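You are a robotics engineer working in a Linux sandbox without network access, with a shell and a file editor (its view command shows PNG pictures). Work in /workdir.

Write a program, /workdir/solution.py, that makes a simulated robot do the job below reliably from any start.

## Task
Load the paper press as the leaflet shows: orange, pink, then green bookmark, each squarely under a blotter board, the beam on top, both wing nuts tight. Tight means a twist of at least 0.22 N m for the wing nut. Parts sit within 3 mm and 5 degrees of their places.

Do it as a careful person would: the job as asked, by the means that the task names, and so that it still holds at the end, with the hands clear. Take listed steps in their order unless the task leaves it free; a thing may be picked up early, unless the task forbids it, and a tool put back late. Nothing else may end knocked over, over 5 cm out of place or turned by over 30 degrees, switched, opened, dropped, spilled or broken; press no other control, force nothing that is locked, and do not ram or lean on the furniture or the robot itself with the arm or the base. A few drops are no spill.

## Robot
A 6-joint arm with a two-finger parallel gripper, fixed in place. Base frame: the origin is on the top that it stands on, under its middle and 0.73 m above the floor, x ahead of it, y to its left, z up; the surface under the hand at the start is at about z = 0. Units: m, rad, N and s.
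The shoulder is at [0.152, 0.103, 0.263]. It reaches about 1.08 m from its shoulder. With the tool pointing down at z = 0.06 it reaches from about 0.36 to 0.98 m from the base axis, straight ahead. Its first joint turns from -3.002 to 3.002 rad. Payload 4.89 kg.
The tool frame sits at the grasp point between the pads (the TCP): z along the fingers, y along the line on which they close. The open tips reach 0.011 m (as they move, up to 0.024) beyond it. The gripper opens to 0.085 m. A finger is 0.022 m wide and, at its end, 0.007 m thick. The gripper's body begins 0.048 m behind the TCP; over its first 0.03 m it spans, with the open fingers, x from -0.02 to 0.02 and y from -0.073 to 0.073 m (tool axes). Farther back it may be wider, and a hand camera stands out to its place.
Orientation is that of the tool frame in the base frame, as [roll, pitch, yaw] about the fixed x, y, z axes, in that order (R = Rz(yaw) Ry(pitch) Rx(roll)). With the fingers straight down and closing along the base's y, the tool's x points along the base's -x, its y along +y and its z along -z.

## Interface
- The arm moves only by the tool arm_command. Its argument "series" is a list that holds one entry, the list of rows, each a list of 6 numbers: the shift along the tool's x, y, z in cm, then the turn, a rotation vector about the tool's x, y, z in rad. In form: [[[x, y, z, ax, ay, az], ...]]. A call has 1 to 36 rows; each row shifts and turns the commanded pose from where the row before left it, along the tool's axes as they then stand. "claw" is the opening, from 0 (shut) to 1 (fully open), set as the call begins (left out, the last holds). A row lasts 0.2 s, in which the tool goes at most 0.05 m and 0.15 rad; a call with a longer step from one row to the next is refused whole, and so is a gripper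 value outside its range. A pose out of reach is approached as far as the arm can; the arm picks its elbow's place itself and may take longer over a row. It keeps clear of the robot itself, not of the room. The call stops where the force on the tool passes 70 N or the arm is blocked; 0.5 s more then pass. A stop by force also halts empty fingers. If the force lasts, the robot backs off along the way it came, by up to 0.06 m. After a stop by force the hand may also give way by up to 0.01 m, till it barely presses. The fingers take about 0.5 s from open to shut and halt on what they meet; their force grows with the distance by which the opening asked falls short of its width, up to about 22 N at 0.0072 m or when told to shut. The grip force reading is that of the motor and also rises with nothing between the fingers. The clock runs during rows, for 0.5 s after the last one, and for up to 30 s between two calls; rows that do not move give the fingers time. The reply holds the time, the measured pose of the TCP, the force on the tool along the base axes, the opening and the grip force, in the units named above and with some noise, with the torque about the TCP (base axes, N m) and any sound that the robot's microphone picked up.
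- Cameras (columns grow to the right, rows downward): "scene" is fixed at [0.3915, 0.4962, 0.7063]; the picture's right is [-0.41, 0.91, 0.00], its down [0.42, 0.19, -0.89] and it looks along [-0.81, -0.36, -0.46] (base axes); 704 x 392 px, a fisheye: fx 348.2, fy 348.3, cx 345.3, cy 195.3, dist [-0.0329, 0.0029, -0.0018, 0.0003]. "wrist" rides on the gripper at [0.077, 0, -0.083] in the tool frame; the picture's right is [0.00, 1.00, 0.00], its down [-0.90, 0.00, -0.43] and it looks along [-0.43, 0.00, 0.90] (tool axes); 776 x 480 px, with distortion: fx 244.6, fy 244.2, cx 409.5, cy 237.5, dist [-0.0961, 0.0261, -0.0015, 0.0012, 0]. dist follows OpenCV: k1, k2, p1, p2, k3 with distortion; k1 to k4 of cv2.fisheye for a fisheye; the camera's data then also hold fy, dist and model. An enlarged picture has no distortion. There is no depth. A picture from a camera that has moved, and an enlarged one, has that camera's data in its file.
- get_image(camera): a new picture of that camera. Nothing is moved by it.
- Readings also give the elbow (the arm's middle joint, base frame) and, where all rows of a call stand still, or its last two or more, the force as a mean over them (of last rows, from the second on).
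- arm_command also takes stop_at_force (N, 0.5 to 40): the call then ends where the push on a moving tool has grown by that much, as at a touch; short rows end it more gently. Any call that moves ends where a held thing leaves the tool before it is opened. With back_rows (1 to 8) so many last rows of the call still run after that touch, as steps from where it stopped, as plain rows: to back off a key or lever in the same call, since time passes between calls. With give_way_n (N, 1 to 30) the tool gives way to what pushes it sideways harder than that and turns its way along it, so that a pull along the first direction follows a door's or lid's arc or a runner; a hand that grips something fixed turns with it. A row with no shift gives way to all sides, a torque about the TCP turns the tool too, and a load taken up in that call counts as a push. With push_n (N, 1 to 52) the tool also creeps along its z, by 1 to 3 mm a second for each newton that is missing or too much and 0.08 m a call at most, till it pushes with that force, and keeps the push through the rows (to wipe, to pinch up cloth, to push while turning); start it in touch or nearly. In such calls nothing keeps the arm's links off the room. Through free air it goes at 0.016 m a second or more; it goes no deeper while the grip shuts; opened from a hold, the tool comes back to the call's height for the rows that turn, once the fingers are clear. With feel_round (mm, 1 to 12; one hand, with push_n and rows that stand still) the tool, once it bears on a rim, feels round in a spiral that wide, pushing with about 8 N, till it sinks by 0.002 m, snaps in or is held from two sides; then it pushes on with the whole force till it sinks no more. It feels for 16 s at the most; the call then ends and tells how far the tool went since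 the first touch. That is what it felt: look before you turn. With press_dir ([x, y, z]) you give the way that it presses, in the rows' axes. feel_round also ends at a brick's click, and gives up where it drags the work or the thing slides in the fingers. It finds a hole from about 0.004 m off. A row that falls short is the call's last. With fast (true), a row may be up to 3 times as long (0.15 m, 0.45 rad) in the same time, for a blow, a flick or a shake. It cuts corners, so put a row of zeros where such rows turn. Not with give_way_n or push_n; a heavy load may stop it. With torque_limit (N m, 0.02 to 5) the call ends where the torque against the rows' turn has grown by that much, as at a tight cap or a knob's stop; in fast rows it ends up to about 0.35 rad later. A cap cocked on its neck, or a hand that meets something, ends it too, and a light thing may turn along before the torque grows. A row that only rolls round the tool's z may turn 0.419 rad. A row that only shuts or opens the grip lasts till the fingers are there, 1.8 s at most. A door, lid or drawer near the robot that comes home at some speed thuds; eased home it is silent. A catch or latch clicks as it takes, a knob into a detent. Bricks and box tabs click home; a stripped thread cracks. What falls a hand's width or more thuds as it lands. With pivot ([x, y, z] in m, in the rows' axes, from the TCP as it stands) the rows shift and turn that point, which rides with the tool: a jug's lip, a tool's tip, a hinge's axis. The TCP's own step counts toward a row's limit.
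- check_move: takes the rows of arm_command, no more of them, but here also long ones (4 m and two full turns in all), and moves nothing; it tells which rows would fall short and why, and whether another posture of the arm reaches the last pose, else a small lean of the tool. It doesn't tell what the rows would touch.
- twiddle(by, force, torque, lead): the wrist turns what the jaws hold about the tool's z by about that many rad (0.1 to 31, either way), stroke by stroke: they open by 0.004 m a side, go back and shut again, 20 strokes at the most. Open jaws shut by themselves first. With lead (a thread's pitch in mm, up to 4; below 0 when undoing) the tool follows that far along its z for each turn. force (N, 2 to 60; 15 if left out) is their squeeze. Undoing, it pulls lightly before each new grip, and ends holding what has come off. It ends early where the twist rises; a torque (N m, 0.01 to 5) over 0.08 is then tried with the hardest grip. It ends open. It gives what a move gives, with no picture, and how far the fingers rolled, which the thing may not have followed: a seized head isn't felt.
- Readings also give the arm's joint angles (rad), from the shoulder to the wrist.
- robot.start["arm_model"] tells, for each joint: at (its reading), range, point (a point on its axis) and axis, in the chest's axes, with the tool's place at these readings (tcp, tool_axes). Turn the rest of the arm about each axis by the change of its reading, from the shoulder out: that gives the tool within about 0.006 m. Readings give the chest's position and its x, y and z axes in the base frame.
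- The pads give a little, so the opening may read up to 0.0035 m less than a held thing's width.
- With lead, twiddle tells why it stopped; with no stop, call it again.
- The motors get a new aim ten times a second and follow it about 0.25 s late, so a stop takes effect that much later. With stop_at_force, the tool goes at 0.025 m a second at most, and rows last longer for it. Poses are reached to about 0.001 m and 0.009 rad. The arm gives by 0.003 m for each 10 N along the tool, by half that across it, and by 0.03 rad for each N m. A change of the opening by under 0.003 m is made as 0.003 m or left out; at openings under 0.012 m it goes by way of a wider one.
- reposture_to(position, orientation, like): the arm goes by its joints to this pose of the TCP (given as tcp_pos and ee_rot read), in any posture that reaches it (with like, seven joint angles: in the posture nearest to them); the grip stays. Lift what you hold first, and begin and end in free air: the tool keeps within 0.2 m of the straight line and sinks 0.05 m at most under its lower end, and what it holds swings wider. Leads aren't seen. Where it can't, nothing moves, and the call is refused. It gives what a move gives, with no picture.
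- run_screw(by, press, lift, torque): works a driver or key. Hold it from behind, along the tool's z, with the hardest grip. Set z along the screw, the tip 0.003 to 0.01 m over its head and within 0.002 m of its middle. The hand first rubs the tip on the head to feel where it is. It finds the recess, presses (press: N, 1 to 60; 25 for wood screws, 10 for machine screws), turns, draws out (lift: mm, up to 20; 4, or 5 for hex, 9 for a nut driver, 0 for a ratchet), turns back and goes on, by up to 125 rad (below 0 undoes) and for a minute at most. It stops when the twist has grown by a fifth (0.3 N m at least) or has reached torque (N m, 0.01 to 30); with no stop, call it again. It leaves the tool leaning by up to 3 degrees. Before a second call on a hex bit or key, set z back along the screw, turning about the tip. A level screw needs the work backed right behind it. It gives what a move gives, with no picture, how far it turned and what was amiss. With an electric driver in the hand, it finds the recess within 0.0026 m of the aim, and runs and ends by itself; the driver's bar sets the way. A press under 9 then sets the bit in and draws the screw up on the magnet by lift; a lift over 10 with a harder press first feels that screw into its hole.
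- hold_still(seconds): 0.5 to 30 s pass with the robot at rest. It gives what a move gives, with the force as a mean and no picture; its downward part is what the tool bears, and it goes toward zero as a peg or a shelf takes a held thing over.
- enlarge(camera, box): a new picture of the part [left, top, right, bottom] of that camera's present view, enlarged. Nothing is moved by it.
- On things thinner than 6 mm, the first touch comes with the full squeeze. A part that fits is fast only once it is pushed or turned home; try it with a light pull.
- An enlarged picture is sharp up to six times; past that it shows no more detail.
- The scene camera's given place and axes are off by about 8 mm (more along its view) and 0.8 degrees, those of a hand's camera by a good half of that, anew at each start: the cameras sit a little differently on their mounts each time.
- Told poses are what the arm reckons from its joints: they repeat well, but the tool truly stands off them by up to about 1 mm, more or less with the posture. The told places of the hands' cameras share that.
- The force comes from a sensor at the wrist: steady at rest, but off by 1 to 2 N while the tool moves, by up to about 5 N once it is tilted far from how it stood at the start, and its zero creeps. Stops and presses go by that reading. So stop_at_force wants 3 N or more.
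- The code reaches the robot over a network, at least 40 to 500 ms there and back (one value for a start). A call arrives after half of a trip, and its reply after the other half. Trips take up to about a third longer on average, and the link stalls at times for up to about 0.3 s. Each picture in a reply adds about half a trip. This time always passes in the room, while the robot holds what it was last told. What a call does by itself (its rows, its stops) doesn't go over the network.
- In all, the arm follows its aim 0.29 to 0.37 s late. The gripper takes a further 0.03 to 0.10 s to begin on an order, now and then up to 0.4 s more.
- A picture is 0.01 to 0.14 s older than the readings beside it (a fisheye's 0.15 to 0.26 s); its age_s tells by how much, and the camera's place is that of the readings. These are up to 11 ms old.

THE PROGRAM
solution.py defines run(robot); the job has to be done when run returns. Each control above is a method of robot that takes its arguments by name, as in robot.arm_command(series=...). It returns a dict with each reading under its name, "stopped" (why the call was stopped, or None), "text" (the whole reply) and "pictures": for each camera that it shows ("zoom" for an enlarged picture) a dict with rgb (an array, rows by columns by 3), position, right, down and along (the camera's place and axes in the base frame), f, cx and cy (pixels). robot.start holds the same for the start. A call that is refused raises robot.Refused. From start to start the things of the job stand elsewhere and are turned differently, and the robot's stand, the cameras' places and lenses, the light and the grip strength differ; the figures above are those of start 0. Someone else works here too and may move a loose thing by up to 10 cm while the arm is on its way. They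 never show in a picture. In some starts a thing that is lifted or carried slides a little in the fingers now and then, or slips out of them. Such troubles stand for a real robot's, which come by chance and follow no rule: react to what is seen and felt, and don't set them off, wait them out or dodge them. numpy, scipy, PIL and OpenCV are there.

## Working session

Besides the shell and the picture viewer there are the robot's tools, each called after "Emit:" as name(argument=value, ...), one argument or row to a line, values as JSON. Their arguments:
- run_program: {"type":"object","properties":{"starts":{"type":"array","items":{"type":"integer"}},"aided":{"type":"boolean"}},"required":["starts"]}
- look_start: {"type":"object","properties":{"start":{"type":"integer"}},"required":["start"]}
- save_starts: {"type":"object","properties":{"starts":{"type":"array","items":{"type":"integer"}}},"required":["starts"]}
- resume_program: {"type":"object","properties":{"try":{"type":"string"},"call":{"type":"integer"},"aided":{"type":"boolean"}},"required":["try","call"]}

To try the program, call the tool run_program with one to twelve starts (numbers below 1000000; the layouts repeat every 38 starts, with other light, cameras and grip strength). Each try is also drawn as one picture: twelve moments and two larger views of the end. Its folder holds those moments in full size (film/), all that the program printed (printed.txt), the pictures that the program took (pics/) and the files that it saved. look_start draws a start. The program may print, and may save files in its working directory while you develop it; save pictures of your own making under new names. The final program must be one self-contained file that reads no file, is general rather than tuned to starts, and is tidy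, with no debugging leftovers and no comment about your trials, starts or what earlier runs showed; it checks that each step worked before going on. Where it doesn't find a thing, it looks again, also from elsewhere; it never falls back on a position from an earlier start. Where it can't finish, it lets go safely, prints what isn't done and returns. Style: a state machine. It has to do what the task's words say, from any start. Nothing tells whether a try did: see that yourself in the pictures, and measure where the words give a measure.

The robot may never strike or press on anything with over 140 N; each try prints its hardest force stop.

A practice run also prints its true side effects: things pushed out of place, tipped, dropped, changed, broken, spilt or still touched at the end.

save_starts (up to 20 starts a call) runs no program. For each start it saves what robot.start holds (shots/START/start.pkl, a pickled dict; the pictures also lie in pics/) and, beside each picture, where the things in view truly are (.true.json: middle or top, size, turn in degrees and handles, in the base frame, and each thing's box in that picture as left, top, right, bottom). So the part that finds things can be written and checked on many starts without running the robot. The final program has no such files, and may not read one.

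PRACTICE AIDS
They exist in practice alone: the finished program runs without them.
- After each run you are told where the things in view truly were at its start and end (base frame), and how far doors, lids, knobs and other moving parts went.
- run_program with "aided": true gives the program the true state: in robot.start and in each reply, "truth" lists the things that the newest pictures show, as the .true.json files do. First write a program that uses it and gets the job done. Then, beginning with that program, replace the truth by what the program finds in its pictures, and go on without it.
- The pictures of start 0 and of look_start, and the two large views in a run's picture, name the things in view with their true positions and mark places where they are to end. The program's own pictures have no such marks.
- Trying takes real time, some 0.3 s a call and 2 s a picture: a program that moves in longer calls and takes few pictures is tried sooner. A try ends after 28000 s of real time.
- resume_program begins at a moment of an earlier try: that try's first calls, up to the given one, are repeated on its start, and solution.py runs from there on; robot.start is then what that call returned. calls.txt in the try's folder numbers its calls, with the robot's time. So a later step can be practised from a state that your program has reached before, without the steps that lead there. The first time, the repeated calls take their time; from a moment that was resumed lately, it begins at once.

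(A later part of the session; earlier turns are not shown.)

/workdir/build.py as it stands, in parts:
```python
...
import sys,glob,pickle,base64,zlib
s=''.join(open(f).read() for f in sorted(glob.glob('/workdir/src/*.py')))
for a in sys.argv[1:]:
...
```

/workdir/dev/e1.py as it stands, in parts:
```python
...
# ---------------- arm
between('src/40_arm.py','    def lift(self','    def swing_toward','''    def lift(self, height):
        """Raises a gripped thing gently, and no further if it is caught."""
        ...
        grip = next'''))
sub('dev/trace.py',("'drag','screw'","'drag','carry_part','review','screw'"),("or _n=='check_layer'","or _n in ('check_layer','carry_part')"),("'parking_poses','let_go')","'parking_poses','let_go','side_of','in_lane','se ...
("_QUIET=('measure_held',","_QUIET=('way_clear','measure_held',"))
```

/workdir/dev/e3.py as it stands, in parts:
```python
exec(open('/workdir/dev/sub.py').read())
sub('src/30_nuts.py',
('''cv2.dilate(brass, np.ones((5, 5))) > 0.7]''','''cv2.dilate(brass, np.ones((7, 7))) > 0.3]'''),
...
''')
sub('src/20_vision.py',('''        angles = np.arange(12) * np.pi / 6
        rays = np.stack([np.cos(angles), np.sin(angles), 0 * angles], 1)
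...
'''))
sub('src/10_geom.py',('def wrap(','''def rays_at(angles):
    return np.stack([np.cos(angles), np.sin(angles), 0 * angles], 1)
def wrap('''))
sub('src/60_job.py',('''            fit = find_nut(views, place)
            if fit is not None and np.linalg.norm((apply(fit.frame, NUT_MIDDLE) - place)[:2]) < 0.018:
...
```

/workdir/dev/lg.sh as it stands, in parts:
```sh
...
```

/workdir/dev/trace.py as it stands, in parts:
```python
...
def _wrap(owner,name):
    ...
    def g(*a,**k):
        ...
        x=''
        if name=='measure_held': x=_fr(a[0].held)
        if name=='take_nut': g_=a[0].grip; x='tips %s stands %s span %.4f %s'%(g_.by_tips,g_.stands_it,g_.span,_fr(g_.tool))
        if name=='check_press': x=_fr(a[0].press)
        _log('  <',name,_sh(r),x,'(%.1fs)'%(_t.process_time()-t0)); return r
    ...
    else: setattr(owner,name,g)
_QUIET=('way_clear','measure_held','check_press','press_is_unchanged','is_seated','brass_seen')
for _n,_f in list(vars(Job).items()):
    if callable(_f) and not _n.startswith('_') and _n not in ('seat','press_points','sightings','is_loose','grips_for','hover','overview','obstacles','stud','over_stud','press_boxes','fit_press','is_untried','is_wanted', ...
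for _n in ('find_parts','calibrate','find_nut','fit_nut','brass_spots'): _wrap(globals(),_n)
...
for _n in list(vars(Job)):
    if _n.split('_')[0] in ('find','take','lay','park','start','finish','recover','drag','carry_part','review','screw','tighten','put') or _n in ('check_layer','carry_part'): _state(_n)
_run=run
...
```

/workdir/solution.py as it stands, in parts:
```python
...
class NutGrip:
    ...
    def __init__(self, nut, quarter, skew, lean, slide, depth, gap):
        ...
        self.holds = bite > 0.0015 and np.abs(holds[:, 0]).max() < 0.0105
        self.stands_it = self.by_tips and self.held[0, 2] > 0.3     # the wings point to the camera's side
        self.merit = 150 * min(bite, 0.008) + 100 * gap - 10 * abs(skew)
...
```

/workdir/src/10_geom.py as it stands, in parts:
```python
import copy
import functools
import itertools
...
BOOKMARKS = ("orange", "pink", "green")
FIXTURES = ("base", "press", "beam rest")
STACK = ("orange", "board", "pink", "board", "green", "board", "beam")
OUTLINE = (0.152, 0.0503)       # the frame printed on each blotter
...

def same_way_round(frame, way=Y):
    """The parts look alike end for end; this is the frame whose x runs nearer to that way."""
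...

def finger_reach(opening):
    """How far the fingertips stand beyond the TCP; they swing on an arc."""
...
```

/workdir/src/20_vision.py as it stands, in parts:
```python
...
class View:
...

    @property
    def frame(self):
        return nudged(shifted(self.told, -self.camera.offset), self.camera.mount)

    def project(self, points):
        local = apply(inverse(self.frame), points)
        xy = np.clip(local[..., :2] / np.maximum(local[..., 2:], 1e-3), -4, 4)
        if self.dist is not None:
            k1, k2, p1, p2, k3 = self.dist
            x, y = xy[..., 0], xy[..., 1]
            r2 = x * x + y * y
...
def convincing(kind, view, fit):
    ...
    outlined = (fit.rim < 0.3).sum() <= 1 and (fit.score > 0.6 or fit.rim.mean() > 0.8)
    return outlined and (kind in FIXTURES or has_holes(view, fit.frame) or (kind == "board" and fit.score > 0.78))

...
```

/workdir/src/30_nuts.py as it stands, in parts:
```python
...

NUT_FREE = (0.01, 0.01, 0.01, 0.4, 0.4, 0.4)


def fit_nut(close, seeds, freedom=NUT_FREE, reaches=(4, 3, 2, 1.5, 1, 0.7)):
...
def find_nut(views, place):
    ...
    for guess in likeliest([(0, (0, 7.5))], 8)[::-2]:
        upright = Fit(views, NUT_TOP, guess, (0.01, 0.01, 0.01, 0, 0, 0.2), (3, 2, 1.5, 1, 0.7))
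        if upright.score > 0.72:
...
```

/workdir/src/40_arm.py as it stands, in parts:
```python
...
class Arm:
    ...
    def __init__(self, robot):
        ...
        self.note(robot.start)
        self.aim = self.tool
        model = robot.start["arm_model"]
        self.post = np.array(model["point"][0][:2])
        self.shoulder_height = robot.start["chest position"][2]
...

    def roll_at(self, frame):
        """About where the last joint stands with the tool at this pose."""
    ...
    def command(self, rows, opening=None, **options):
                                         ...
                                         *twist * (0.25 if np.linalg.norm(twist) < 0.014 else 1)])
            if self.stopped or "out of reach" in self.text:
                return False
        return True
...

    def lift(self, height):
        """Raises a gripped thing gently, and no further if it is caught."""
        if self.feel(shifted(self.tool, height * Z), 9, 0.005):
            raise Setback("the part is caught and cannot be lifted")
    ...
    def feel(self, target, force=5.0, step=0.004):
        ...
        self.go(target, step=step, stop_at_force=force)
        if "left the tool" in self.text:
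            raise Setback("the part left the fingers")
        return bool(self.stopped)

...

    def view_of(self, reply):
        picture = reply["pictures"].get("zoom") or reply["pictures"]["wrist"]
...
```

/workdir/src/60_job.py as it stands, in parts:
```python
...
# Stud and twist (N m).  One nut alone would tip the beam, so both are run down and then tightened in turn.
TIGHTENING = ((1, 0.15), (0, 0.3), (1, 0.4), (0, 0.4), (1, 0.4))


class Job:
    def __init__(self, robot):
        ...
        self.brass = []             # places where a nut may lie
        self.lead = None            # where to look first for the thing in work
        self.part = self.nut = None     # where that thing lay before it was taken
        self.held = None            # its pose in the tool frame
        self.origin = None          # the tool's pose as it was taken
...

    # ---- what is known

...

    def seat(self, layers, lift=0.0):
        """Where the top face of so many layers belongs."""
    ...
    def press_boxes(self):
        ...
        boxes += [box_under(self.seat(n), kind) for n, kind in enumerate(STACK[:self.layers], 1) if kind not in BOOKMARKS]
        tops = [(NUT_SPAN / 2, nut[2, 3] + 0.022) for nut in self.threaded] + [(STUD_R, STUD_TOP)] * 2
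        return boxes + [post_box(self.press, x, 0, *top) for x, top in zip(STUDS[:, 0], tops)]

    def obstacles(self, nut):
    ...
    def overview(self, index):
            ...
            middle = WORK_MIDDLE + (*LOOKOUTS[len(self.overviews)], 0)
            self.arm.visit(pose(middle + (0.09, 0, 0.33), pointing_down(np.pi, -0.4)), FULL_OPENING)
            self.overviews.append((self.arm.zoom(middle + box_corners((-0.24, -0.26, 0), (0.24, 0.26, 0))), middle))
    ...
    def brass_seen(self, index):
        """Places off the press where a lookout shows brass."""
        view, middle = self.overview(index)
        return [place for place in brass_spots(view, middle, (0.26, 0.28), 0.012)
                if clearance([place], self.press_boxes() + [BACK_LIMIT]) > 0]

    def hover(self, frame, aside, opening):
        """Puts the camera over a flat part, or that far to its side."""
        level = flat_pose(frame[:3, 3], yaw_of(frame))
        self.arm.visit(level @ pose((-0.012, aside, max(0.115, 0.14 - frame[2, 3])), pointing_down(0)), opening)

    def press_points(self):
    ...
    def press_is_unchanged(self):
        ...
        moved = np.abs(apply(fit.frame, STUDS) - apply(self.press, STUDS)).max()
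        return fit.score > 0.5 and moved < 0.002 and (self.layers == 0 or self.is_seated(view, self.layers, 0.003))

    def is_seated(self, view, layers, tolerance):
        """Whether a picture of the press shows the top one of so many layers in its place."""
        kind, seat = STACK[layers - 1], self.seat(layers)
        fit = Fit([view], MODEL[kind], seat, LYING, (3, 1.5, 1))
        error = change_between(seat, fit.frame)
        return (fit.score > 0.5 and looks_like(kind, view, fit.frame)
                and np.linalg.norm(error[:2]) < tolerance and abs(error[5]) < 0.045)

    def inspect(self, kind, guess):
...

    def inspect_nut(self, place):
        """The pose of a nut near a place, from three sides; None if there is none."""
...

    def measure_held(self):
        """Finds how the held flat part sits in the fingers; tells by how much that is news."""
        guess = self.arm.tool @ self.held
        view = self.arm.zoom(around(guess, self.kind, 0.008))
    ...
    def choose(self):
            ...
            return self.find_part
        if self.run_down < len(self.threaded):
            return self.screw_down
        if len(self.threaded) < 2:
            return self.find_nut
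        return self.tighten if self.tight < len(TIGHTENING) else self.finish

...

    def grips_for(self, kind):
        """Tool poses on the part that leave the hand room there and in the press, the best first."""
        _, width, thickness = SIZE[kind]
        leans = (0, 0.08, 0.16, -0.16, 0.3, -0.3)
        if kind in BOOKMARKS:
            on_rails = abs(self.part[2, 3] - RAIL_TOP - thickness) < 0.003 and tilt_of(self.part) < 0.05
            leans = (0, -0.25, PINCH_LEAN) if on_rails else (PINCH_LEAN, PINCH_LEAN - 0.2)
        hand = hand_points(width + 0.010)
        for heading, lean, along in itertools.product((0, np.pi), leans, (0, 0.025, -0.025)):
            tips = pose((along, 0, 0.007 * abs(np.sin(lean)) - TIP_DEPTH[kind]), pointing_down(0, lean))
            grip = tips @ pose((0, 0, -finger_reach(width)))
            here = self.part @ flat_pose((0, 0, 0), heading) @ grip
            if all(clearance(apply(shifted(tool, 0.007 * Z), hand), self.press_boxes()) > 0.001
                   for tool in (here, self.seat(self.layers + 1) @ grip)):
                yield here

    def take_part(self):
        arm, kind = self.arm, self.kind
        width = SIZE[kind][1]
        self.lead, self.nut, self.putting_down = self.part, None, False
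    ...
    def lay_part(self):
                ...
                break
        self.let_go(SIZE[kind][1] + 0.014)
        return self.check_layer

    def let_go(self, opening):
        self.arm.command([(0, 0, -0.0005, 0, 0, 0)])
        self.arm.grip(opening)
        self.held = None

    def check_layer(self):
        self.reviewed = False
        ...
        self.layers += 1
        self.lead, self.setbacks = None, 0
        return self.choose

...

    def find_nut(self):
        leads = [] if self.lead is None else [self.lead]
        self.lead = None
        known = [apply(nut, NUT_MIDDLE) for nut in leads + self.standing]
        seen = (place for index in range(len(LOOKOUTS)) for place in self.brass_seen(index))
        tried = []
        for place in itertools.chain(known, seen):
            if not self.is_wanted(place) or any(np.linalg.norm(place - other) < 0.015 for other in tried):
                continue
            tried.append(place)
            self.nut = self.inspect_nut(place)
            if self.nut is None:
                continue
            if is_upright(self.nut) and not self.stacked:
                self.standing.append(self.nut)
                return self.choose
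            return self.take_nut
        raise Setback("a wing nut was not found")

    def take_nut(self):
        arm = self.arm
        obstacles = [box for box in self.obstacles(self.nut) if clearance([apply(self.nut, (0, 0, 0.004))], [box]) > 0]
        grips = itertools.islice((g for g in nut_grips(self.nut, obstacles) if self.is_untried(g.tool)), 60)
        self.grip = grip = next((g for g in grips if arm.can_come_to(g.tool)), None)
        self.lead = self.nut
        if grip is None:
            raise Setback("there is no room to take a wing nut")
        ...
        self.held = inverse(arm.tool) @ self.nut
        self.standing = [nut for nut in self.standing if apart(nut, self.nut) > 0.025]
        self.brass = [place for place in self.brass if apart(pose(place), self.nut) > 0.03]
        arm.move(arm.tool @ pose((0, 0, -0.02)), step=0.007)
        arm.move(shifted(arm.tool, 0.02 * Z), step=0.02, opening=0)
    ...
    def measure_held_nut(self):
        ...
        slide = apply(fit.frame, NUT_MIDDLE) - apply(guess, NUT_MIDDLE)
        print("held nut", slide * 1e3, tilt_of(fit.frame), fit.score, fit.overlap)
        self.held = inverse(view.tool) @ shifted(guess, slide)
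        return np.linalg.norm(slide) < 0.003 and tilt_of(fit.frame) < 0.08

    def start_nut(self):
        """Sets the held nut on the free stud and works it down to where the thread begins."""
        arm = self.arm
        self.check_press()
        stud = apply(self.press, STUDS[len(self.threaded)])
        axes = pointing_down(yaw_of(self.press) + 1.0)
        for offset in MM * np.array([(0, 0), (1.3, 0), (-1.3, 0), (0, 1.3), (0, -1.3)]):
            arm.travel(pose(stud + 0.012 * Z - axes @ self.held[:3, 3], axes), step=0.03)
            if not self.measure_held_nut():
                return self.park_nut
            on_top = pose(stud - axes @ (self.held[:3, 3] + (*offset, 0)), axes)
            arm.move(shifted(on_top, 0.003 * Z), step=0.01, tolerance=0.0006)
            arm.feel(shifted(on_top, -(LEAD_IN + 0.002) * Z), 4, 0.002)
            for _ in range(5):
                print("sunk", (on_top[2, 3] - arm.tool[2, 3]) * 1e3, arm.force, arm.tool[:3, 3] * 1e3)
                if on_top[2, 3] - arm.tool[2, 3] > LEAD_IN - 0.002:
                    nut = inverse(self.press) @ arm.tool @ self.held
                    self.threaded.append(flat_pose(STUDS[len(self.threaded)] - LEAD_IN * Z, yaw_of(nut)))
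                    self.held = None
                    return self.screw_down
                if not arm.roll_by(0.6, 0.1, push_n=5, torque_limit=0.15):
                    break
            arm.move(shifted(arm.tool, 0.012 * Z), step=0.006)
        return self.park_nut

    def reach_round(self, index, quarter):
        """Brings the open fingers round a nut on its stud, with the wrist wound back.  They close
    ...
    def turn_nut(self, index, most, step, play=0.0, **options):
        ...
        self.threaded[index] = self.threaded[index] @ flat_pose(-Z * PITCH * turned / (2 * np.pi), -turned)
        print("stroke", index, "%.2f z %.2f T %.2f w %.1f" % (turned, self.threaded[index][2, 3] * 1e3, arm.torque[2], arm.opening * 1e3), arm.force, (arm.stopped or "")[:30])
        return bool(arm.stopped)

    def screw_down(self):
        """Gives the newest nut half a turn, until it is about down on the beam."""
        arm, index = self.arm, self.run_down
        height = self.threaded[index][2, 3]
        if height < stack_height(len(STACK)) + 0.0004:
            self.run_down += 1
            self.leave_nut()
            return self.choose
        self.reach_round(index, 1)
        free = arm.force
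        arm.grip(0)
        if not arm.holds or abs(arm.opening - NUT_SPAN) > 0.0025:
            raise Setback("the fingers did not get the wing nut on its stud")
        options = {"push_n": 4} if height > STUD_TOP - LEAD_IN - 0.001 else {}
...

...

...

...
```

```bash
cd /workdir && dev/lg.sh 033_start14 398 445 a | cut -c1-190; echo ......; dev/lg.sh 033_start14 496 700 | grep -v picture | cut -c1-170 | head -150
```

```text
 #398 t536.6 (246.0 -599.1 84.5|0.7 -0.1 91.3) w58.5 g0.0 F[ 0.2 -0.6  0.3] Tz0.020 q6 0.07
 < lay_part check_layer  (1.5s)
== STATE check_layer at call 398
> check_layer
 #399 t538.2 (245.2 -616.0 164.5|0.0 -0.2 90.7) w70.5 g0.1 F[ 0.3  0.2 -0.2] Tz0.000 q6 0.07 
 #400 picture 141
 < check_press View (244.9 -598.1 29.7|0.0 0.0 90.9) (0.1s)
 < is_seated True  (0.0s)
 < check_layer choose  (0.1s)
== STATE find_nut at call 400
> find_nut
> inspect_nut [  50. -525.   10.]
 #401 t540.2 (90.4 -583.8 136.5|0.2 0.3 89.9) w85.3 g0.1 F[0.5 0.1 0.1] Tz0.000 q6 -0.17 
 #402 picture 142
 #403 t541.7 (10.1 -584.3 135.5|-0.0 0.2 89.9) w85.3 g0.1 F[ 0.4  0.2 -0.6] Tz0.010 q6 -0.31 
 #404 picture 143
 #405 t543.5 (50.8 -494.6 136.0|-0.0 0.2 89.9) w85.3 g0.1 F[ 0.4 -0.7  0.2] Tz0.010 q6 -0.29 
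 #406 picture 144
 < fit_nut Fit(50.5 -525.5 -1.1|-2.9 -0.6 1.2) s0.74 seen1.00 [0.58 0.92 0.83]  (1.9s)
 < fit_nut Fit(50.2 -524.5 0.0|0.0 0.0 1.9) s0.63 seen1.00 [0.71 0.49 0.66]  (0.1s)
 < find_nut Fit(50.2 -524.5 0.0|0.0 0.0 1.9) s0.63 seen1.00 [0.71 0.49 0.66]  (2.6s)
 < inspect_nut (50.2 -524.5 0.0|0.0 0.0 1.9)  (2.7s)
 < find_nut take_nut  (2.7s)
== STATE take_nut at call 406
> take_nut
 #408 t552.5 (50.6 -524.6 129.0|0.1 0.1 -88.0) w49.3 g0.2 F[0.  0.1 0.4] Tz0.000 q6 2.83 
 #409 t554.0 (49.9 -524.2 51.8|0.2 0.0 -87.9) w49.3 g0.0 F[-0.4 -0.5  0.6] Tz0.020 q6 2.83 
 #410 t556.2 (50.1 -524.4 29.2|0.2 0.0 -87.9) w49.3 g0.0 F[ 0.5 -0.1  0.2] Tz0.030 q6 2.83 
 #411 t557.7 (50.1 -524.4 29.2|0.2 0.0 -87.9) w40.8 g12.8 F[0.5 0.3 0.5] Tz0.010 q6 2.83
 #412 t559.3 (50.3 -524.4 49.1|0.2 0.0 -87.9) w40.8 g12.3 F[ 0.2 -0.3 -0.6] Tz-0.010 q6 2.83 
 #413 t560.5 (50.0 -524.3 68.9|0.2 0.0 -87.9) w40.8 g25.1 F[-0.3 -0.1 -0.5] Tz0.000 q6 2.83 
 < take_nut start_nut tips True stands False span 0.0410 (50.2 -524.5 29.9|0.0 0.0 -88.1) (0.6s)
== STATE start_nut at call 413
> start_nut
 #414 t564.3 (168.6 -579.9 150.4|0.0 0.4 20.5) w0.0 g20.8 F[0.1 0.  0.5] Tz0.010 q6 1.17 heard: thud / stopped in row 17: the held thing left the tool
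 ! check_press SETBACK stopped in row 17: the held thing left the tool
 ! start_nut SETBACK stopped in row 17: the held thing left the tool
== STATE recover at call 414
> recover
 #415 t566.1 (168.8 -579.9 150.4|-0.0 0.3 20.5) w47.5 g0.1 F[ 0.1 -0.2  0.8] Tz0.010 q6 1.17
 #416 t567.2 (168.5 -579.7 180.4|-0.0 0.3 20.5) w47.5 g0.0 F[-0.1  0.1 -0.5] Tz-0.010 q6 1.17 
 < recover choose  (0.0s)
== STATE find_nut at call 416
> find_nut
> inspect_nut [ 169. -580.   22.]
 #417 t570.0 (208.9 -640.2 147.0|0.3 -0.1 90.1) w85.3 g0.1 F[-0.4  0.6  0.9] Tz0.020 q6 0.02 
 #418 picture 145
 #419 t571.5 (128.1 -639.5 147.2|0.1 -0.1 90.1) w85.3 g0.0 F[0.5 0.1 0.1] Tz0.010 q6 -0.10 
 #420 picture 146
 #421 t573.3 (168.5 -549.7 147.5|0.2 -0.0 90.1) w85.3 g0.2 F[-0.6 -0.2  0.7] Tz0.010 q6 -0.05 
 #422 picture 147
 < find_nut None  (0.2s)
 #423 picture 148
 < brass_spots []  (0.1s)
 < inspect_nut None  (0.4s)
> inspect_nut [ 356. -630.   20.]
 #424 t576.2 (396.6 -690.2 144.8|0.2 -0.0 90.1) w85.3 g0.1 F[-0.5  0.1 -0.3] Tz0.010 q6 0.28 
 #425 picture 149
 #426 t577.8 (316.1 -689.8 144.8|0.1 -0.1 90.1) w85.3 g0.0 F[0.2 0.2 0.1] Tz0.000 q6 0.17 
 #427 picture 150
 #428 t579.5 (357.1 -600.1 144.2|0.2 -0.0 90.1) w85.3 g0.1 F[-0.4 -1.   0.2] Tz0.010 q6 0.26 
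 #429 picture 151
 < fit_nut Fit(356.2 -630.0 9.1|0.8 -0.5 90.1) s0.64 seen1.00 [0.78 0.52 0.51]  (1.9s)
 < fit_nut Fit(356.2 -630.1 9.1|0.0 0.0 90.2) s0.63 seen1.00 [0.78 0.57 0.44]  (0.1s)
 < find_nut Fit(356.2 -630.1 9.1|0.0 0.0 90.2) s0.63 seen1.00 [0.78 0.57 0.44]  (2.7s)
 < inspect_nut (356.2 -630.1 9.1|0.0 0.0 90.2)  (2.9s)
 < find_nut take_nut  (3.3s)
== STATE take_nut at call 429
> take_nut
 #431 t586.5 (356.1 -630.3 139.3|-0.0 0.0 0.0) w49.3 g0.1 F[0.5 0.8 0.6] Tz0.000 q6 1.82 
 #432 t588.2 (356.4 -630.5 60.8|-0.0 0.0 0.0) w49.3 g0.2 F[-0.4  0.1  0.7] Tz0.020 q6 1.82 
 #433 t590.4 (356.8 -630.1 40.2|-0.0 0.0 0.0) w49.3 g0.0 F[0.  0.1 0.5] Tz0.020 q6 1.82 
 #434 t592.3 (356.8 -630.1 40.3|-0.0 0.0 0.0) w40.8 g13.3 F[0.1 0.3 3.5] Tz0.010 q6 1.82
 #435 t593.9 (356.8 -629.6 59.5|-0.0 0.0 0.0) w40.8 g12.2 F[ 0.1 -0.8  0. ] Tz-0.010 q6 1.82 
 #436 t595.0 (356.7 -629.6 79.4|-0.0 0.0 0.0) w40.8 g24.8 F[-0.3  0.4 -0.3] Tz-0.010 q6 1.82 
 < take_nut start_nut tips True stands False span 0.0410 (356.2 -630.1 39.0|0.0 0.0 0.2) (0.6s)
== STATE start_nut at call 436
> start_nut
 #437 t598.8 (244.9 -616.1 164.5|-0.2 0.0 90.7) w40.8 g25.3 F[-0.1 -0.1  0.3] Tz0.000 q6 0.07 
 #438 picture 152
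 < check_press View (244.9 -597.9 29.7|0.0 0.0 90.9) (0.1s)
 #439 t601.6 (243.3 -500.2 134.8|0.3 0.2 147.9) w40.8 g25.4 F[ 0.4 -0.7  0.5] Tz0.000 q6 -0.91 
> measure_held_nut
 #440 picture 153
 < fit_nut Fit(242.8 -500.8 103.5|1.7 -3.6 -122.3) s0.69 seen1.00 [0.57 0.73 0.79]  (0.1s)
 < measure_held_nut True  (0.2s)
 #441 t603.1 (244.1 -500.7 126.4|-0.5 0.3 148.4) w40.8 g25.0 F[ 0.  -0.4  0.8] Tz0.020 q6 -0.92 
 #442 t605.1 (244.3 -500.8 116.9|-0.3 0.2 148.4) w40.8 g24.9 F[-0.4  0.2  1.1] Tz0.030 q6 -0.92 stopped in row 7: FORCE
 < start_nut screw_down  (0.3s)
== STATE screw_down at call 442
> screw_down
> reach_round 0 1
 #443 t606.6 (244.4 -500.8 116.9|-0.3 0.2 148.4) w52.0 g0.1 F[ 0.  -0.2  1.2] Tz0.010 q6 -0.92
 #444 t607.8 (244.4 -500.8 116.9|-0.3 0.2 148.4) w52.0 g0.1 F[-0.2 -0.3  1.2] Tz0.010 q6 -0.92 
 #445 t609.0 (242.9 -501.0 115.1|0.3 0.2 148.4) w52.0 g0.0 F[ 0.  -0.3  0.6] Tz0.010 q6 -0.92 
 < reach_round None  (0.0s)
......
 < reach_round None  (0.0s)
> turn_nut 0 3.1416 0.3000
 < turn_nut False  (0.0s)
 < screw_down screw_down  (0.0s)
== STATE screw_down at call 498
> screw_down
> leave_nut
 < leave_nut None  (0.0s)
 < screw_down choose  (0.0s)
== STATE find_nut at call 500
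> find_nut
> inspect_nut [ 356. -630.   20.]
 < find_nut None  (0.1s)
 < brass_spots []  (0.0s)
 < inspect_nut None  (0.3s)
 < brass_spots [[ 192. -744.   12.] [ 232. -492.   12.]]  (0.1s)
 < brass_seen [[ 192. -744.   12.]]  (0.1s)
> inspect_nut [ 192. -744.   12.]
 < fit_nut Fit(196.3 -743.7 12.9|-50.0 28.4 -52.8) s0.95 seen1.00 [0.99 0.91 0.96]  (2.1s)
 < find_nut Fit(196.3 -743.7 12.9|-50.0 28.4 -52.8) s0.95 seen1.00 [0.99 0.91 0.96]  (2.6s)
 < inspect_nut (196.3 -743.7 12.9|-50.0 28.4 -52.8)  (2.8s)
 < find_nut take_nut  (3.3s)
== STATE take_nut at call 515
> take_nut
 < take_nut park_nut tips False stands False span 0.0289 (188.2 -747.9 24.7|0.0 0.0 105.0) (1.6s)
== STATE park_nut at call 522
> park_nut
 #526 t764.4 (50.0 -520.4 24.2|-0.3 0.0 -16.9) w21.5 g25.8 F[ 0.  -0.5  1. ] Tz0.010 q6 1.58 stopped in row 9: FORCE
 < park_nut find_nut  (0.0s)
== STATE find_nut at call 529
> find_nut
> inspect_nut [  50. -520.    7.]
 < fit_nut Fit(50.3 -526.9 12.2|-6.5 -82.1 150.5) s0.82 seen1.00 [0.84 0.62 0.98]  (2.1s)
 < find_nut Fit(50.3 -526.9 12.2|-6.5 -82.1 150.5) s0.82 seen1.00 [0.84 0.62 0.98]  (2.7s)
 < inspect_nut (50.3 -526.9 12.2|-6.5 -82.1 150.5)  (2.9s)
 < find_nut take_nut  (2.9s)
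== STATE take_nut at call 535
> take_nut
 < take_nut park_nut tips True stands True span 0.0410 (52.9 -511.1 23.4|0.0 0.0 80.5) (0.8s)
== STATE park_nut at call 542
> park_nut
 #546 t797.1 (49.7 -533.4 26.3|53.5 -53.6 78.2) w40.8 g25.3 F[-2.2 -1.9  3.2] Tz-0.270 q6 -0.07 stopped in row 9: FORCE
 < park_nut find_nut  (0.0s)
== STATE find_nut at call 549
> find_nut
> inspect_nut [  50. -520.   13.]
 < fit_nut Fit(44.1 -522.4 8.2|-14.8 116.2 112.3) s0.82 seen1.00 [0.9  0.74 0.84]  (2.3s)
 < find_nut Fit(44.1 -522.4 8.2|-14.8 116.2 112.3) s0.82 seen1.00 [0.9  0.74 0.84]  (2.9s)
 < inspect_nut (44.1 -522.4 8.2|-14.8 116.2 112.3)  (3.0s)
 < find_nut take_nut  (3.0s)
== STATE take_nut at call 555
> take_nut
 < take_nut park_nut tips True stands True span 0.0399 (45.8 -504.0 23.5|0.0 0.0 84.9) (0.7s)
== STATE park_nut at call 562
> park_nut
 #566 t828.8 (50.3 -531.8 25.6|53.6 -53.2 77.9) w39.5 g24.9 F[-2.3 -2.   3.5] Tz-0.280 q6 -0.07 stopped in row 9: FORCE
 < park_nut find_nut  (0.0s)
== STATE find_nut at call 569
> find_nut
> inspect_nut [  50. -520.   13.]
 < fit_nut Fit(50.3 -528.4 -1.0|-2.3 -0.2 -16.0) s0.65 seen1.00 [0.56 0.69 0.74]  (1.7s)
 < fit_nut Fit(50.5 -527.7 0.0|0.0 0.0 -16.4) s0.60 seen1.00 [0.66 0.58 0.53]  (0.1s)
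 < find_nut Fit(50.5 -527.7 0.0|0.0 0.0 -16.4) s0.60 seen1.00 [0.66 0.58 0.53]  (2.3s)
 < inspect_nut (50.5 -527.7 0.0|0.0 0.0 -16.4)  (2.5s)
 < find_nut take_nut  (2.5s)
== STATE take_nut at call 575
> take_nut
 < take_nut start_nut tips True stands False span 0.0410 (50.5 -527.7 29.9|0.0 0.0 73.6) (0.6s)
== STATE start_nut at call 582
> start_nut
 #583 t854.6 (213.3 -601.5 159.4|0.3 -0.0 87.8) w0.0 g21.3 F[0.4 0.1 0.8] Tz0.010 q6 0.07 stopped in row 7: the held thing left the tool
 ! check_press SETBACK stopped in row 7: the held thing left the tool
 ! start_nut SETBACK stopped in row 7: the held thing left the tool
== STATE recover at call 583
> recover
 < recover choose  (0.0s)
== STATE find_nut at call 585
> find_nut
 < brass_spots [[  38. -524.   12.] [ 230. -494.   12.]]  (0.1s)
 < brass_seen [[  38. -524.   12.]]  (0.1s)
> inspect_nut [  38. -524.   12.]
 #592 t868.4 (0.9 -577.5 137.4|-0.1 0.4 90.2) w85.3 g0.1 F[ 0.5 -1.1  0.1] Tz0.000 q6 -0.34 out of reach, approached as far as the arm can: row 1 (row 1: the arm would me
 < fit_nut None  (1.8s)
 < find_nut None  (2.4s)
 < brass_spots [[  36. -524.   12.]]  (0.1s)
 #599 t875.3 (-2.6 -581.7 137.1|0.2 -0.2 89.7) w85.3 g0.0 F[ 0.4 -0.7 -0.4] Tz0.010 q6 -0.33 out of reach, approached as far as the arm can: row 1 (row 1: the arm would m
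 < fit_nut Fit(38.0 -524.6 0.7|-7.1 0.4 113.7) s0.55 seen1.00 [0.73 0.42 0.42]  (1.7s)
 < fit_nut None  (0.1s)
 < find_nut Fit(38.0 -524.6 0.7|-7.1 0.4 113.7) s0.55 seen1.00 [0.73 0.42 0.42]  (2.4s)
 < inspect_nut (38.0 -524.6 0.7|-7.1 0.4 113.7)  (5.2s)
 < find_nut take_nut  (5.3s)
== STATE take_nut at call 600
> take_nut
 < take_nut start_nut tips True stands False span 0.0413 (39.3 -522.5 30.2|-15.6 -3.3 -155.7) (1.2s)
== STATE start_nut at call 665
> start_nut
 < check_press View (244.6 -597.4 29.7|0.0 0.0 90.9) (0.1s)
> measure_held_nut
 < fit_nut Fit(245.7 -693.9 103.4|-11.9 -1.0 55.1) s0.75 seen1.00 [0.72 0.84 0.7 ]  (0.1s)
 < measure_held_nut False  (0.2s)
 < start_nut park_nut  (0.3s)
== STATE park_nut at call 669
> park_nut
 #673 t911.8 (50.5 -522.4 31.2|8.8 -8.7 89.6) w40.8 g25.2 F[-0.1 -0.5  1.2] Tz0.030 q6 -0.25 stopped in row 9: FORCE
 < park_nut find_nut  (0.0s)
== STATE find_nut at call 676
> find_nut
> inspect_nut [  50. -520.   12.]
 < fit_nut Fit(49.9 -521.2 -0.6|0.6 -4.6 -179.5) s0.72 seen1.00 [0.55 0.83 0.89]  (1.8s)
 < fit_nut Fit(49.6 -520.5 0.0|0.0 0.0 -178.3) s0.56 seen1.00 [0.59 0.61 0.46]  (0.1s)
 < find_nut Fit(49.6 -520.5 0.0|0.0 0.0 -178.3) s0.56 seen1.00 [0.59 0.61 0.46]  (2.5s)
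 < inspect_nut (49.6 -520.5 0.0|0.0 0.0 -178.3)  (2.7s)
 < find_nut take_nut  (2.7s)
== STATE take_nut at call 682
> take_nut
 < take_nut start_nut tips True stands False span 0.0410 (49.6 -520.5 29.9|0.0 0.0 91.7) (0.6s)
== STATE start_nut at call 689
> start_nut
 < check_press View (244.6 -597.5 29.7|0.0 0.0 90.9) (0.1s)
> measure_held_nut
 < fit_nut Fit(246.2 -695.8 103.1|1.5 -2.9 -122.0) s0.84 seen1.00 [0.83 0.94 0.76]  (0.1s)
 < measure_held_nut True  (0.2s)
 #695 t942.6 (246.8 -694.2 115.5|0.0 -0.5 148.2) w40.8 g24.6 F[ 0.8 -1.2  0.8] Tz-0.020 q6 -0.94 stopped in row 8: FORCE
 < start_nut screw_down  (0.3s)
== STATE screw_down at call 695
> screw_down
> reach_round 1 1
 < reach_round None  (0.0s)
> turn_nut 1 3.1416 0.3000
 < turn_nut False  (0.0s)
 < screw_down screw_down  (0.0s)
== STATE screw_down at call 700
> screw_down
> reach_round 1 1
```

```bash
cd /workdir && cp -r src dev/src_v2 && cat > dev/e4.py <<'EOF'
import sys,re; sys.path.insert(0,'/workdir/dev')
from sub import *
J='src/60_job.py'; A='src/40_arm.py'
# the held pose belongs to the arm
s=open('/workdir/'+J).read()
s=s.replace('self.arm.tool @ self.held','self.arm.load').replace('arm.tool @ self.held','arm.load')
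s=s.replace('self.held','self.arm.held').replace('self.arm.held = None            # its pose in the tool frame\n        ','')
s=s.replace('self.arm.held[0, 2]','self.held[0, 2]')
open('/workdir/'+J,'w').write(s)
sub(A,('''        self.aim = self.tool
        model''','''        self.aim = self.tool
        self.held = None        # the pose of a carried thing in the tool frame
        model'''),
('''    def roll_at(self, frame):''','''    @property
    def load(self):
        return self.tool @ self.held

    def roll_at(self, frame):'''),
('''            if self.stopped or "out of reach" in self.text:
                return False''','''            if self.held is not None and (not self.holds or "left the tool" in self.text):
                raise Setback("the held part slipped out of the fingers")
            if self.stopped or "out of reach" in self.text:
                return False'''),
('''        if "left the tool" in self.text:
            raise Setback("the part left the fingers")
''',''),
('''    def lift(self, height):
        """Raises a gripped thing gently, and no further if it is caught."""
        if self.feel(shifted(self.tool, height * Z), 9, 0.005):''','''    def lift(self, height, force=9):
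        """Raises a gripped thing gently, and no further if it is caught."""
        if self.feel(shifted(self.tool, height * Z), force, 0.005):'''),
('''    def view_of(self, reply):''','''    def let_go(self, opening):
        self.held = None
        self.command([(0, 0, -0.0005, 0, 0, 0)])
        self.grip(opening)

    def view_of(self, reply):'''))
sub(J,('''    def let_go(self, opening):
        self.arm.command([(0, 0, -0.0005, 0, 0, 0)])
        self.arm.grip(opening)
        self.arm.held = None

''',''),('self.let_go(','arm.let_go('))

between(J,'class Job:','    # ---- what is known','''PATIENCE = 100      # so many states may pass without progress


class Job:
    def __init__(self, robot):
        self.arm = Arm(robot)
        self.press = None               # the base's top face
        self.layers = 0                 # how many parts of STACK lie in the press
        self.standing = []              # loose nuts that were seen to stand on their hubs
        self.threaded = [None, None]    # the nuts on the studs, in the frame of the press
        self.tight = 0                  # how many steps of TIGHTENING are done
        self.overviews = []
        self.rests = []                 # boxes round the parts on their rails
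        self.beam_rest = self.beam = None
        self.brass = []                 # places where a loose nut may lie
        self.lead = None                # where to look first for the thing in work
        self.part = self.nut = None     # where that thing lay before it was taken
        self.origin = None              # the tool's pose as it was taken
        self.grip = None
        self.bad_grips = []
        self.putting_down = False
        self.reviewed = False           # whether the press was seen from above after a doubt

''')
sub(J,('''(1, 0.4), (0, 0.4), (1, 0.4))


PATIENCE''','''(1, 0.4), (0, 0.4), (1, 0.4))

PATIENCE'''))
sub(J,('''    def seat(self, layers, lift=0.0):''','''    @property
    def stud(self):
        """The first stud whose nut is not yet down at the beam, or None."""
        return next((index for index, nut in enumerate(self.threaded) if nut is None or gap_under(nut) > 0.0004), None)

    @property
    def progress(self):
        return self.layers, sum(nut is not None for nut in self.threaded), self.tight, len(self.standing)

    def seat(self, layers, lift=0.0):'''),
('''        tops = [(NUT_SPAN / 2, nut[2, 3] + 0.022) for nut in self.threaded] + [(STUD_R, STUD_TOP)] * 2
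        return boxes + [post_box(self.press, x, 0, *top) for x, top in zip(STUDS[:, 0], tops)]
''','''        tops = [(STUD_R, STUD_TOP) if nut is None else (NUT_SPAN / 2, nut[2, 3] + 0.022) for nut in self.threaded]
        return boxes + [post_box(self.press, x, 0, *top) for x, top in zip(STUDS[:, 0], tops)]

    def floor_at(self, place):
        """The height of the stack, the base or the table, whichever is under a place."""
        return max((frame[2, 3] for frame, low, high in self.press_boxes()[:-2]
                    if clearance([(*place[:2], 0)], [(frame, low, high)]) < 0), default=0.0)
'''),
('''        """Places off the press where a lookout shows brass."""
        view, middle = self.overview(index)
        return [place for place in brass_spots(view, middle, (0.26, 0.28), 0.012)
                if clearance([place], self.press_boxes() + [BACK_LIMIT]) > 0]
''','''        view, middle = self.overview(index)
        return self.brass_in(view, middle, (0.26, 0.28))

    def brass_in(self, view, middle, half):
        """Places on the table or on the press where a picture shows brass."""
        return [place for floor in sorted({0.0, self.press[2, 3], self.floor_at(self.press[:3, 3])})
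                for place in brass_spots(view, middle, half, floor + 0.012)
                if abs(self.floor_at(place) - floor) < 0.02 and clearance([place], [BACK_LIMIT]) > 0]
'''),
('''        return fit.score > 0.5 and moved < 0.002 and (self.layers == 0 or self.is_seated(view, self.layers, 0.003))

    def is_seated(self, view, layers, tolerance):
        """Whether a picture of the press shows the top one of so many layers in its place."""
        kind, seat = STACK[layers - 1], self.seat(layers)
        fit = Fit([view], MODEL[kind], seat, LYING, (3, 1.5, 1))
        error = change_between(seat, fit.frame)
        return (fit.score > 0.5 and looks_like(kind, view, fit.frame)
                and np.linalg.norm(error[:2]) < tolerance and abs(error[5]) < 0.045)
''','''        return fit.score > 0.5 and moved < 0.002 and (self.layers == 0 or self.is_outlined(view, self.layers, 0.003))

    def is_outlined(self, view, layers, tolerance):
        """Whether a picture of the press shows the edges of the top one of so many layers in their place."""
        seat = self.seat(layers)
        fit = Fit([view], MODEL[STACK[layers - 1]], seat, LYING, (3, 1.5, 1))
        error = change_between(seat, fit.frame)
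        return fit.score > 0.5 and np.linalg.norm(error[:2]) < tolerance and abs(error[5]) < 0.045

    def is_seated(self, view, layers, tolerance):
        return self.is_outlined(view, layers, tolerance) and looks_like(STACK[layers - 1], view, self.seat(layers))
'''))
between(J,'    def inspect_nut(self, place):','    def measure_held(self):','''    def nut_views(self, place):
        """Close pictures of a place from three sides."""
        views = []
        for offset in ((0.04, -0.06), (-0.04, -0.06), (0, 0.03)):
            self.arm.visit(pose(place + (*offset, 0.125), pointing_down(np.pi / 2)), FULL_OPENING)
            views.append(self.arm.zoom(place + box_corners((-0.03, -0.03, -0.012), (0.03, 0.03, 0.012))))
            for frame, low, high in self.press_boxes()[:-2]:
                if frame[2, 3] > place[2]:
                    views[-1].hide(apply(frame, box_corners((*low[:2], -0.008), high)))
        return views

    def inspect_nut(self, place):
        """The pose of a loose nut at or near a place; None if there is none."""
        for _ in range(2):
            nut = find_nut(self.nut_views(place), place)
            if nut is not None and is_near(apply(nut, NUT_MIDDLE), place, 0.018) and self.is_wanted(nut[:3, 3]):
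                return nut
            spots = list(filter(self.is_wanted, self.brass_in(self.arm.look(), place, 0.13)))
            if not spots:
                return None
            place = min(spots, key=lambda spot: np.linalg.norm(spot - place))
        return None

    def is_wanted(self, place):
        """False for a nut that is on its stud and, until the stack is built, for one that stands ready."""
        settled = [self.press @ nut for nut in self.threaded if nut is not None] if self.stacked else self.standing
        return not any(is_near(place, nut[:3, 3], 0.02) for nut in settled)

    def forget_nut(self, place):
        self.standing = [nut for nut in self.standing if not is_near(nut[:3, 3], place, 0.025)]
        self.brass = [other for other in self.brass if not is_near(other, place, 0.025)]

    def nut_on_stud(self, index):
        """The pose, in the frame of the press, of the nut that is seen on a stud; None if there is none."""
        views = self.nut_views(apply(self.press, STUDS[index]) + 0.002 * Z)
        seeds = [self.press @ flat_pose(STUDS[index] - drop * Z, yaw)
                 for drop in (0.002, 0.008, 0.014) for yaw in np.radians(np.arange(0, 180, 12))]
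        seeds.sort(key=lambda seed: Fit(views, NUT_TOP, seed, UPRIGHT, (3,)).score)
        fit = max((Fit(views, NUT_TOP, seed, UPRIGHT, (3, 2, 1.5, 1, 0.7)) for seed in seeds[-6:]), key=lambda fit: fit.score)
        nut = inverse(self.press) @ fit.frame
        if fit.score < 0.6 or not is_near(nut[:3, 3], STUDS[index], 0.003):
            return None
        return flat_pose((*STUDS[index, :2], nut[2, 3]), yaw_of(nut))

''')
sub(J,('''        if self.run_down < len(self.threaded):
            return self.screw_down
        if len(self.threaded) < 2:
            return self.find_nut
''','''        if self.stud is not None:
            return self.find_nut if self.threaded[self.stud] is None else self.screw_down
'''))
between(J,'    def grips_for(self, kind):','    def take_part(self):','''    def grips_for(self, kind):
        """Tool poses on the part that leave the hand room there and in the press, the best first."""
        _, width, thickness = SIZE[kind]
        leans, places = (0, 0.08, 0.16, -0.16, 0.3, -0.3), (0, 0.025, -0.025)
        if kind in BOOKMARKS:
            on_rails = abs(self.part[2, 3] - RAIL_TOP - thickness) < 0.003 and tilt_of(self.part) < 0.05
            leans = (0, -0.25, PINCH_LEAN) if on_rails else (PINCH_LEAN, PINCH_LEAN - 0.2)
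            places += (-0.055, -0.066)
        choices = sorted(itertools.product(leans, places), key=lambda choice: abs(choice[0]) + 8 * abs(choice[1]))
        hand = hand_points(width + 0.010)
        hand = hand[hand[:, 2] < finger_reach(width) - 0.014]
        for heading, (lean, along) in itertools.product((0, np.pi), choices):
            tips = pose((along, 0, 0.007 * abs(np.sin(lean)) - TIP_DEPTH[kind]), pointing_down(0, lean))
            grip = tips @ pose((0, 0, -finger_reach(width)))
            here = self.part @ flat_pose((0, 0, 0), heading) @ grip
            if all(clearance(apply(tool, hand), self.press_boxes()) > 0.001 for tool in (here, self.seat(self.layers + 1) @ grip)):
                yield here

''')
sub(J,('''        self.lead, self.setbacks = None, 0
''','''        self.lead, self.bad_grips = None, []
'''))
between(J,'    def find_nut(self):','    def take_nut(self):','''    def find_nut(self):
        leads = [] if self.lead is None else [self.lead]
        self.lead = None
        known = [apply(nut, NUT_MIDDLE) for nut in leads + self.standing]
        seen = (place for index in range(len(LOOKOUTS)) for place in self.brass_seen(index))
        tried = []
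        for place in filter(self.is_wanted, itertools.chain(known, seen)):
            if any(np.linalg.norm(place - other) < 0.015 for other in tried):
                continue
            tried.append(place)
            self.nut = self.inspect_nut(place)
            self.forget_nut(place)
            if self.nut is None:
                continue
            self.forget_nut(apply(self.nut, NUT_MIDDLE))
            self.brass.append(apply(self.nut, NUT_MIDDLE))
            if self.stacked or not is_upright(self.nut) or self.floor_at(self.nut[:3, 3]):
                return self.take_nut
            self.standing.append(self.nut)
            return self.choose
        raise Setback("a wing nut was not found")

''')
sub(J,('''        self.lead = self.nut
        if grip is None:''','''        self.lead, self.putting_down = self.nut, False
        if grip is None:'''),
('''        self.standing = [nut for nut in self.standing if apart(nut, self.nut) > 0.025]
        self.brass = [place for place in self.brass if apart(pose(place), self.nut) > 0.03]
''','''        self.lead = None
        self.forget_nut(apply(self.nut, NUT_MIDDLE))
'''),
('''        print("held nut", slide * 1e3, tilt_of(fit.frame), fit.score, fit.overlap)
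''',''))
between(J,'    def start_nut(self):','    def reach_round(self, index, quarter):','''    def start_nut(self):
        """Sets the held nut on the free stud and works it down to where the thread begins."""
        arm, stud = self.arm, apply(self.press, STUDS[self.stud])
        axes = pointing_down(yaw_of(self.press) + 1.0)
        for offset in PROBES[1:]:
            arm.travel(pose(stud + 0.012 * Z - axes @ arm.held[:3, 3], axes), step=0.03)
            if not self.measure_held_nut():
                break
            on_top = pose(stud + offset - axes @ arm.held[:3, 3], axes)
            arm.move(shifted(on_top, 0.003 * Z), step=0.01, tolerance=0.0006)
            if not arm.feel(shifted(on_top, -(LEAD_IN + 0.004) * Z), 4, 0.002):
                arm.lift(0.02, 4)
                raise Setback("the wing nut did not meet its stud")
            for _ in range(5):
                if on_top[2, 3] - arm.tool[2, 3] > LEAD_IN - 0.002:
                    yaw = yaw_of(inverse(self.press) @ arm.load)
                    self.threaded[self.stud], arm.held = flat_pose(STUDS[self.stud] - LEAD_IN * Z, yaw), None
                    return self.screw_down
                if not arm.roll_by(0.6, 0.1, push_n=5, torque_limit=0.15):
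                    break
            arm.lift(0.012, 4)
        return self.park_nut

''')
sub(J,('''        print("stroke", index, "%.2f z %.2f T %.2f w %.1f" % (turned, self.threaded[index][2, 3] * 1e3, arm.torque[2], arm.opening * 1e3), arm.force, (arm.stopped or "")[:30])
''',''))
between(J,'    def screw_down(self):','    def tighten(self):','''    def screw_down(self):
        """Gives a nut half a turn, and so on until it is about down on the beam."""
        arm, index = self.arm, self.stud
        self.reach_round(index, 1)
        free = arm.force
        arm.grip(0)
        if not arm.holds or abs(arm.opening - NUT_SPAN) > 0.0025:
            raise Setback("the fingers did not get the wing nut on its stud")
        options = {"push_n": 4} if self.threaded[index][2, 3] > STUD_TOP - LEAD_IN - 0.001 else {}
        resisted = self.turn_nut(index, np.pi, 0.3, torque_limit=0.25, **options)
        self.press = shifted(self.press, 0.00007 * (arm.force - free) * (1, 1, 0))     # the stud pulls toward its axis
        return self.screw_down if self.stud == index and not resisted else self.check_nuts

    def leave_nut(self):
        self.arm.grip(NUT_SPAN + 0.014)
        self.arm.move(shifted(self.arm.tool, 0.04 * Z), step=0.02)

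    def check_nuts(self):
        """Looks whether the nuts are on their studs, how far down they are and how they are turned."""
        self.leave_nut()
        self.check_press()
        for index, believed in enumerate(self.threaded):
            if believed is None and index != self.stud:
                continue
            self.threaded[index] = nut = self.nut_on_stud(index)
            if nut is None or gap_under(nut) > 0.0012:
                self.tight = 0
            else:
                nut[2, 3] = stack_height(len(STACK))
        return self.choose

''')
sub(J,('''        elif self.threaded[index][2, 3] < stack_height(len(STACK)) - 0.003:
            raise Setback("a wing nut does not get tight")
        return self.choose
''','''        elif gap_under(self.threaded[index]) < -0.003:
            raise Setback("a wing nut does not get tight")
        return self.tighten if self.tight < len(TIGHTENING) else self.check_nuts
'''))
between(J,'    def finish(self):',None,'''    # ---- ending, and setbacks

    def finish(self):
        self.arm.visit(self.press @ pose((0, 0.05, 0.22), pointing_down(0)))
        print("The press is loaded and both wing nuts are tight.")

    def release(self):
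        """Lowers what the hand holds until it rests, lets go and rises."""
        arm = self.arm
        resting = arm.held is None or not arm.holds
        arm.held = None
        if not resting:
            arm.feel(shifted(arm.tool, -Z * (arm.tool[2, 3] - 0.015)), 4)
        arm.grip(min(max(arm.opening, 0.04) + 0.012, FULL_OPENING))
        arm.go(shifted(arm.tool, 0.04 * Z), step=0.02)

    def recover(self):
        """Gets the hand free after a setback, and names the state that looks at what has happened."""
        arm, carried = self.arm, self.arm.held is not None
        self.overviews = []
        if carried and arm.holds and not self.putting_down:
            self.putting_down = True
            return self.put_back if self.nut is None else self.park_nut
        if carried and self.nut is None:
            self.lead = flat_pose((*arm.load[:2, 3], 0.012), yaw_of(arm.load))
        self.release()
        if self.press is None or apart(arm.tool, self.press) > 0.13:
            return self.choose
        if self.stacked:
            return self.check_nuts
        return self.check_layer if carried and self.nut is None and apart(arm.tool, self.press) < 0.08 else self.choose

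    def give_up(self):
        undone = [f"lay the {NAMES[kind]}" for kind in STACK[self.layers:]]
        undone += ["put a wing nut on its stud" for nut in self.threaded if nut is None]
        print("Not done:", ", ".join(undone + ["tighten the wing nuts"]))
        with contextlib.suppress(Setback, self.arm.robot.Refused):
            self.release()


def run(robot):
    job = Job(robot)
    state, best, idle = job.choose, job.progress, 0
    while state:
        try:
            state = state()
        except (Setback, robot.Refused, ValueError) as setback:
            print("Setback:", setback)
            state = job.recover
        idle = 0 if job.progress > best else idle + 1
        best = max(best, job.progress)
        if idle > PATIENCE and state:
            state, idle = job.give_up, 0
''')
sub('src/10_geom.py',('import copy\n','import contextlib\nimport copy\n'),
('''FIXTURES = ("base", "press", "beam rest")
''','''NAMES = {"board": "blotter board", "beam": "beam", **{colour: f"{colour} bookmark" for colour in BOOKMARKS}}
'''),
('''def same_way_round(''','''def is_near(a, b, distance):
    """Whether two points are that near to each other, seen from above."""
    return np.linalg.norm(a[:2] - b[:2]) < distance


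def same_way_round('''),
('''def finger_reach(opening):''','''def gap_under(nut):
    """The room between the beam and a nut on its stud, given in the frame of the press."""
    return nut[2, 3] - stack_height(len(STACK))


def finger_reach(opening):'''))
sub('src/20_vision.py',('kind in FIXTURES','kind == "base"'))
sub('src/30_nuts.py',('''NUT_FREE = (0.01, 0.01, 0.01, 0.4, 0.4, 0.4)
''','''NUT_FREE = (0.01, 0.01, 0.01, 0.4, 0.4, 0.4)
UPRIGHT = (0.01, 0.01, 0.01, 0, 0, 0.2)
'''),('guess, (0.01, 0.01, 0.01, 0, 0, 0.2), (3,','guess, UPRIGHT, (3,'))
# within methods that name the arm, use the short name
s=open('/workdir/'+J).read()
parts=re.split(r'(?=\n    def )',s); out=[]
for p in parts:
    m=re.search(r'\n        arm(, \w+)* = self\.arm',p)
    if m:
        e=p.index('\n',m.end()); p=p[:e]+p[e:].replace('self.arm.','arm.')
    out.append(p)
open('/workdir/'+J,'w').write(''.join(out))
sub('dev/trace.py',("_fr(a[0].held)","_fr(a[0].arm.held)"),("'side_of',","'side_of','floor_at','forget_nut','brass_in','nut_views',"),("'is_seated',","'is_seated','is_outlined',"),
("in ('check_layer','carry_part')","in ('check_layer','carry_part','check_nuts')"),
("        x=''\n","        except Exception: _log(_tb.format_exc()); raise\n        x=''\n"),
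("        if name=='check_press':","        if name=='turn_nut': x=_fr(a[0].threaded[a[1]])\n        if name=='check_press':"))
EOF
python dev/e4.py && python build.py dev/trace.py && python -m pyflakes solution.py; grep -n "beam rest\|FIXTURES" src/*.py; grep -n "held" src/60_job.py
```

```text
1828 lines
src/10_geom.py:18:    "beam rest": (0.240, 0.110, 0.008),
src/60_job.py:87:            boxes += [box_under(self.beam_rest, "beam rest")] + pegs
149:        """A look from beside the press, since a held part would hide it from above."""
232:    def measure_held(self):
233:        """Finds how the held flat part sits in the fingers; tells by how much that is news."""
246:        before, self.arm.held = self.arm.held, inverse(self.arm.tool) @ best.frame
247:        return np.abs(apply(before, STUDS * (1, 1, 0)) - apply(self.arm.held, STUDS * (1, 1, 0))).max()
340:        arm.held = inverse(arm.tool) @ same_way_round(self.part, arm.tool[:3, 0])
343:        self.measure_held()
370:        """Whether the held part and the hand miss the press on a way through these poses of the part."""
372:                            apply(inverse(self.arm.held), hand_points(round(self.arm.opening, 3)))])
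377:        """Takes the held part to a pose: round the press and low, so that a slip does no harm; else over it."""
387:            way = [arm.within_reach(frame @ inverse(arm.held)) for frame in frames]
388:            if self.way_clear([tool @ arm.held for tool in way]) and arm.reaches(*way):
392:        arm.move(*way, goal @ inverse(arm.held))
404:        self.measure_held()
408:        """The tool's pose with the held part that far over its seat."""
409:        return shifted(self.seat(self.layers + 1, lift), offset) @ inverse(self.arm.held)
412:        """Brings the held part that far over its seat, and again if it sits otherwise in the fingers."""
416:            if self.measure_held() < 0.0007:
420:        """Gets the holes of the held part over the studs."""
426:            if any(not arm.feel(entered, force, 0.002) for force in (3.5, 4.5)) and self.measure_held() < 0.002:
454:        """Sets the held part down where it came from, or beside the press if it came from on top of it."""
455:        arm, place = self.arm, self.origin @ self.arm.held
460:        arm.feel(shifted(place, -0.002 * Z) @ inverse(arm.held), 4)
513:        arm.held = inverse(arm.tool) @ self.nut
521:        """Tool poses that set the held nut down in the open, upright or ready to be stood up."""
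529:            nut = pose(rotation=axes) @ self.arm.held
555:    def measure_held_nut(self):
559:        guess = view.tool @ self.arm.held
565:        self.arm.held = inverse(view.tool) @ shifted(guess, slide)
569:        """Sets the held nut on the free stud and works it down to where the thread begins."""
573:            arm.travel(pose(stud + 0.012 * Z - axes @ arm.held[:3, 3], axes), step=0.03)
574:            if not self.measure_held_nut():
576:            on_top = pose(stud + offset - axes @ arm.held[:3, 3], axes)
584:                    self.threaded[self.stud], arm.held = flat_pose(STUDS[self.stud] - LEAD_IN * Z, yaw), None
670:        resting = arm.held is None or not arm.holds
671:        arm.held = None
679:        arm, carried = self.arm, self.arm.held is not None
python3.13: No module named pyflakes
```

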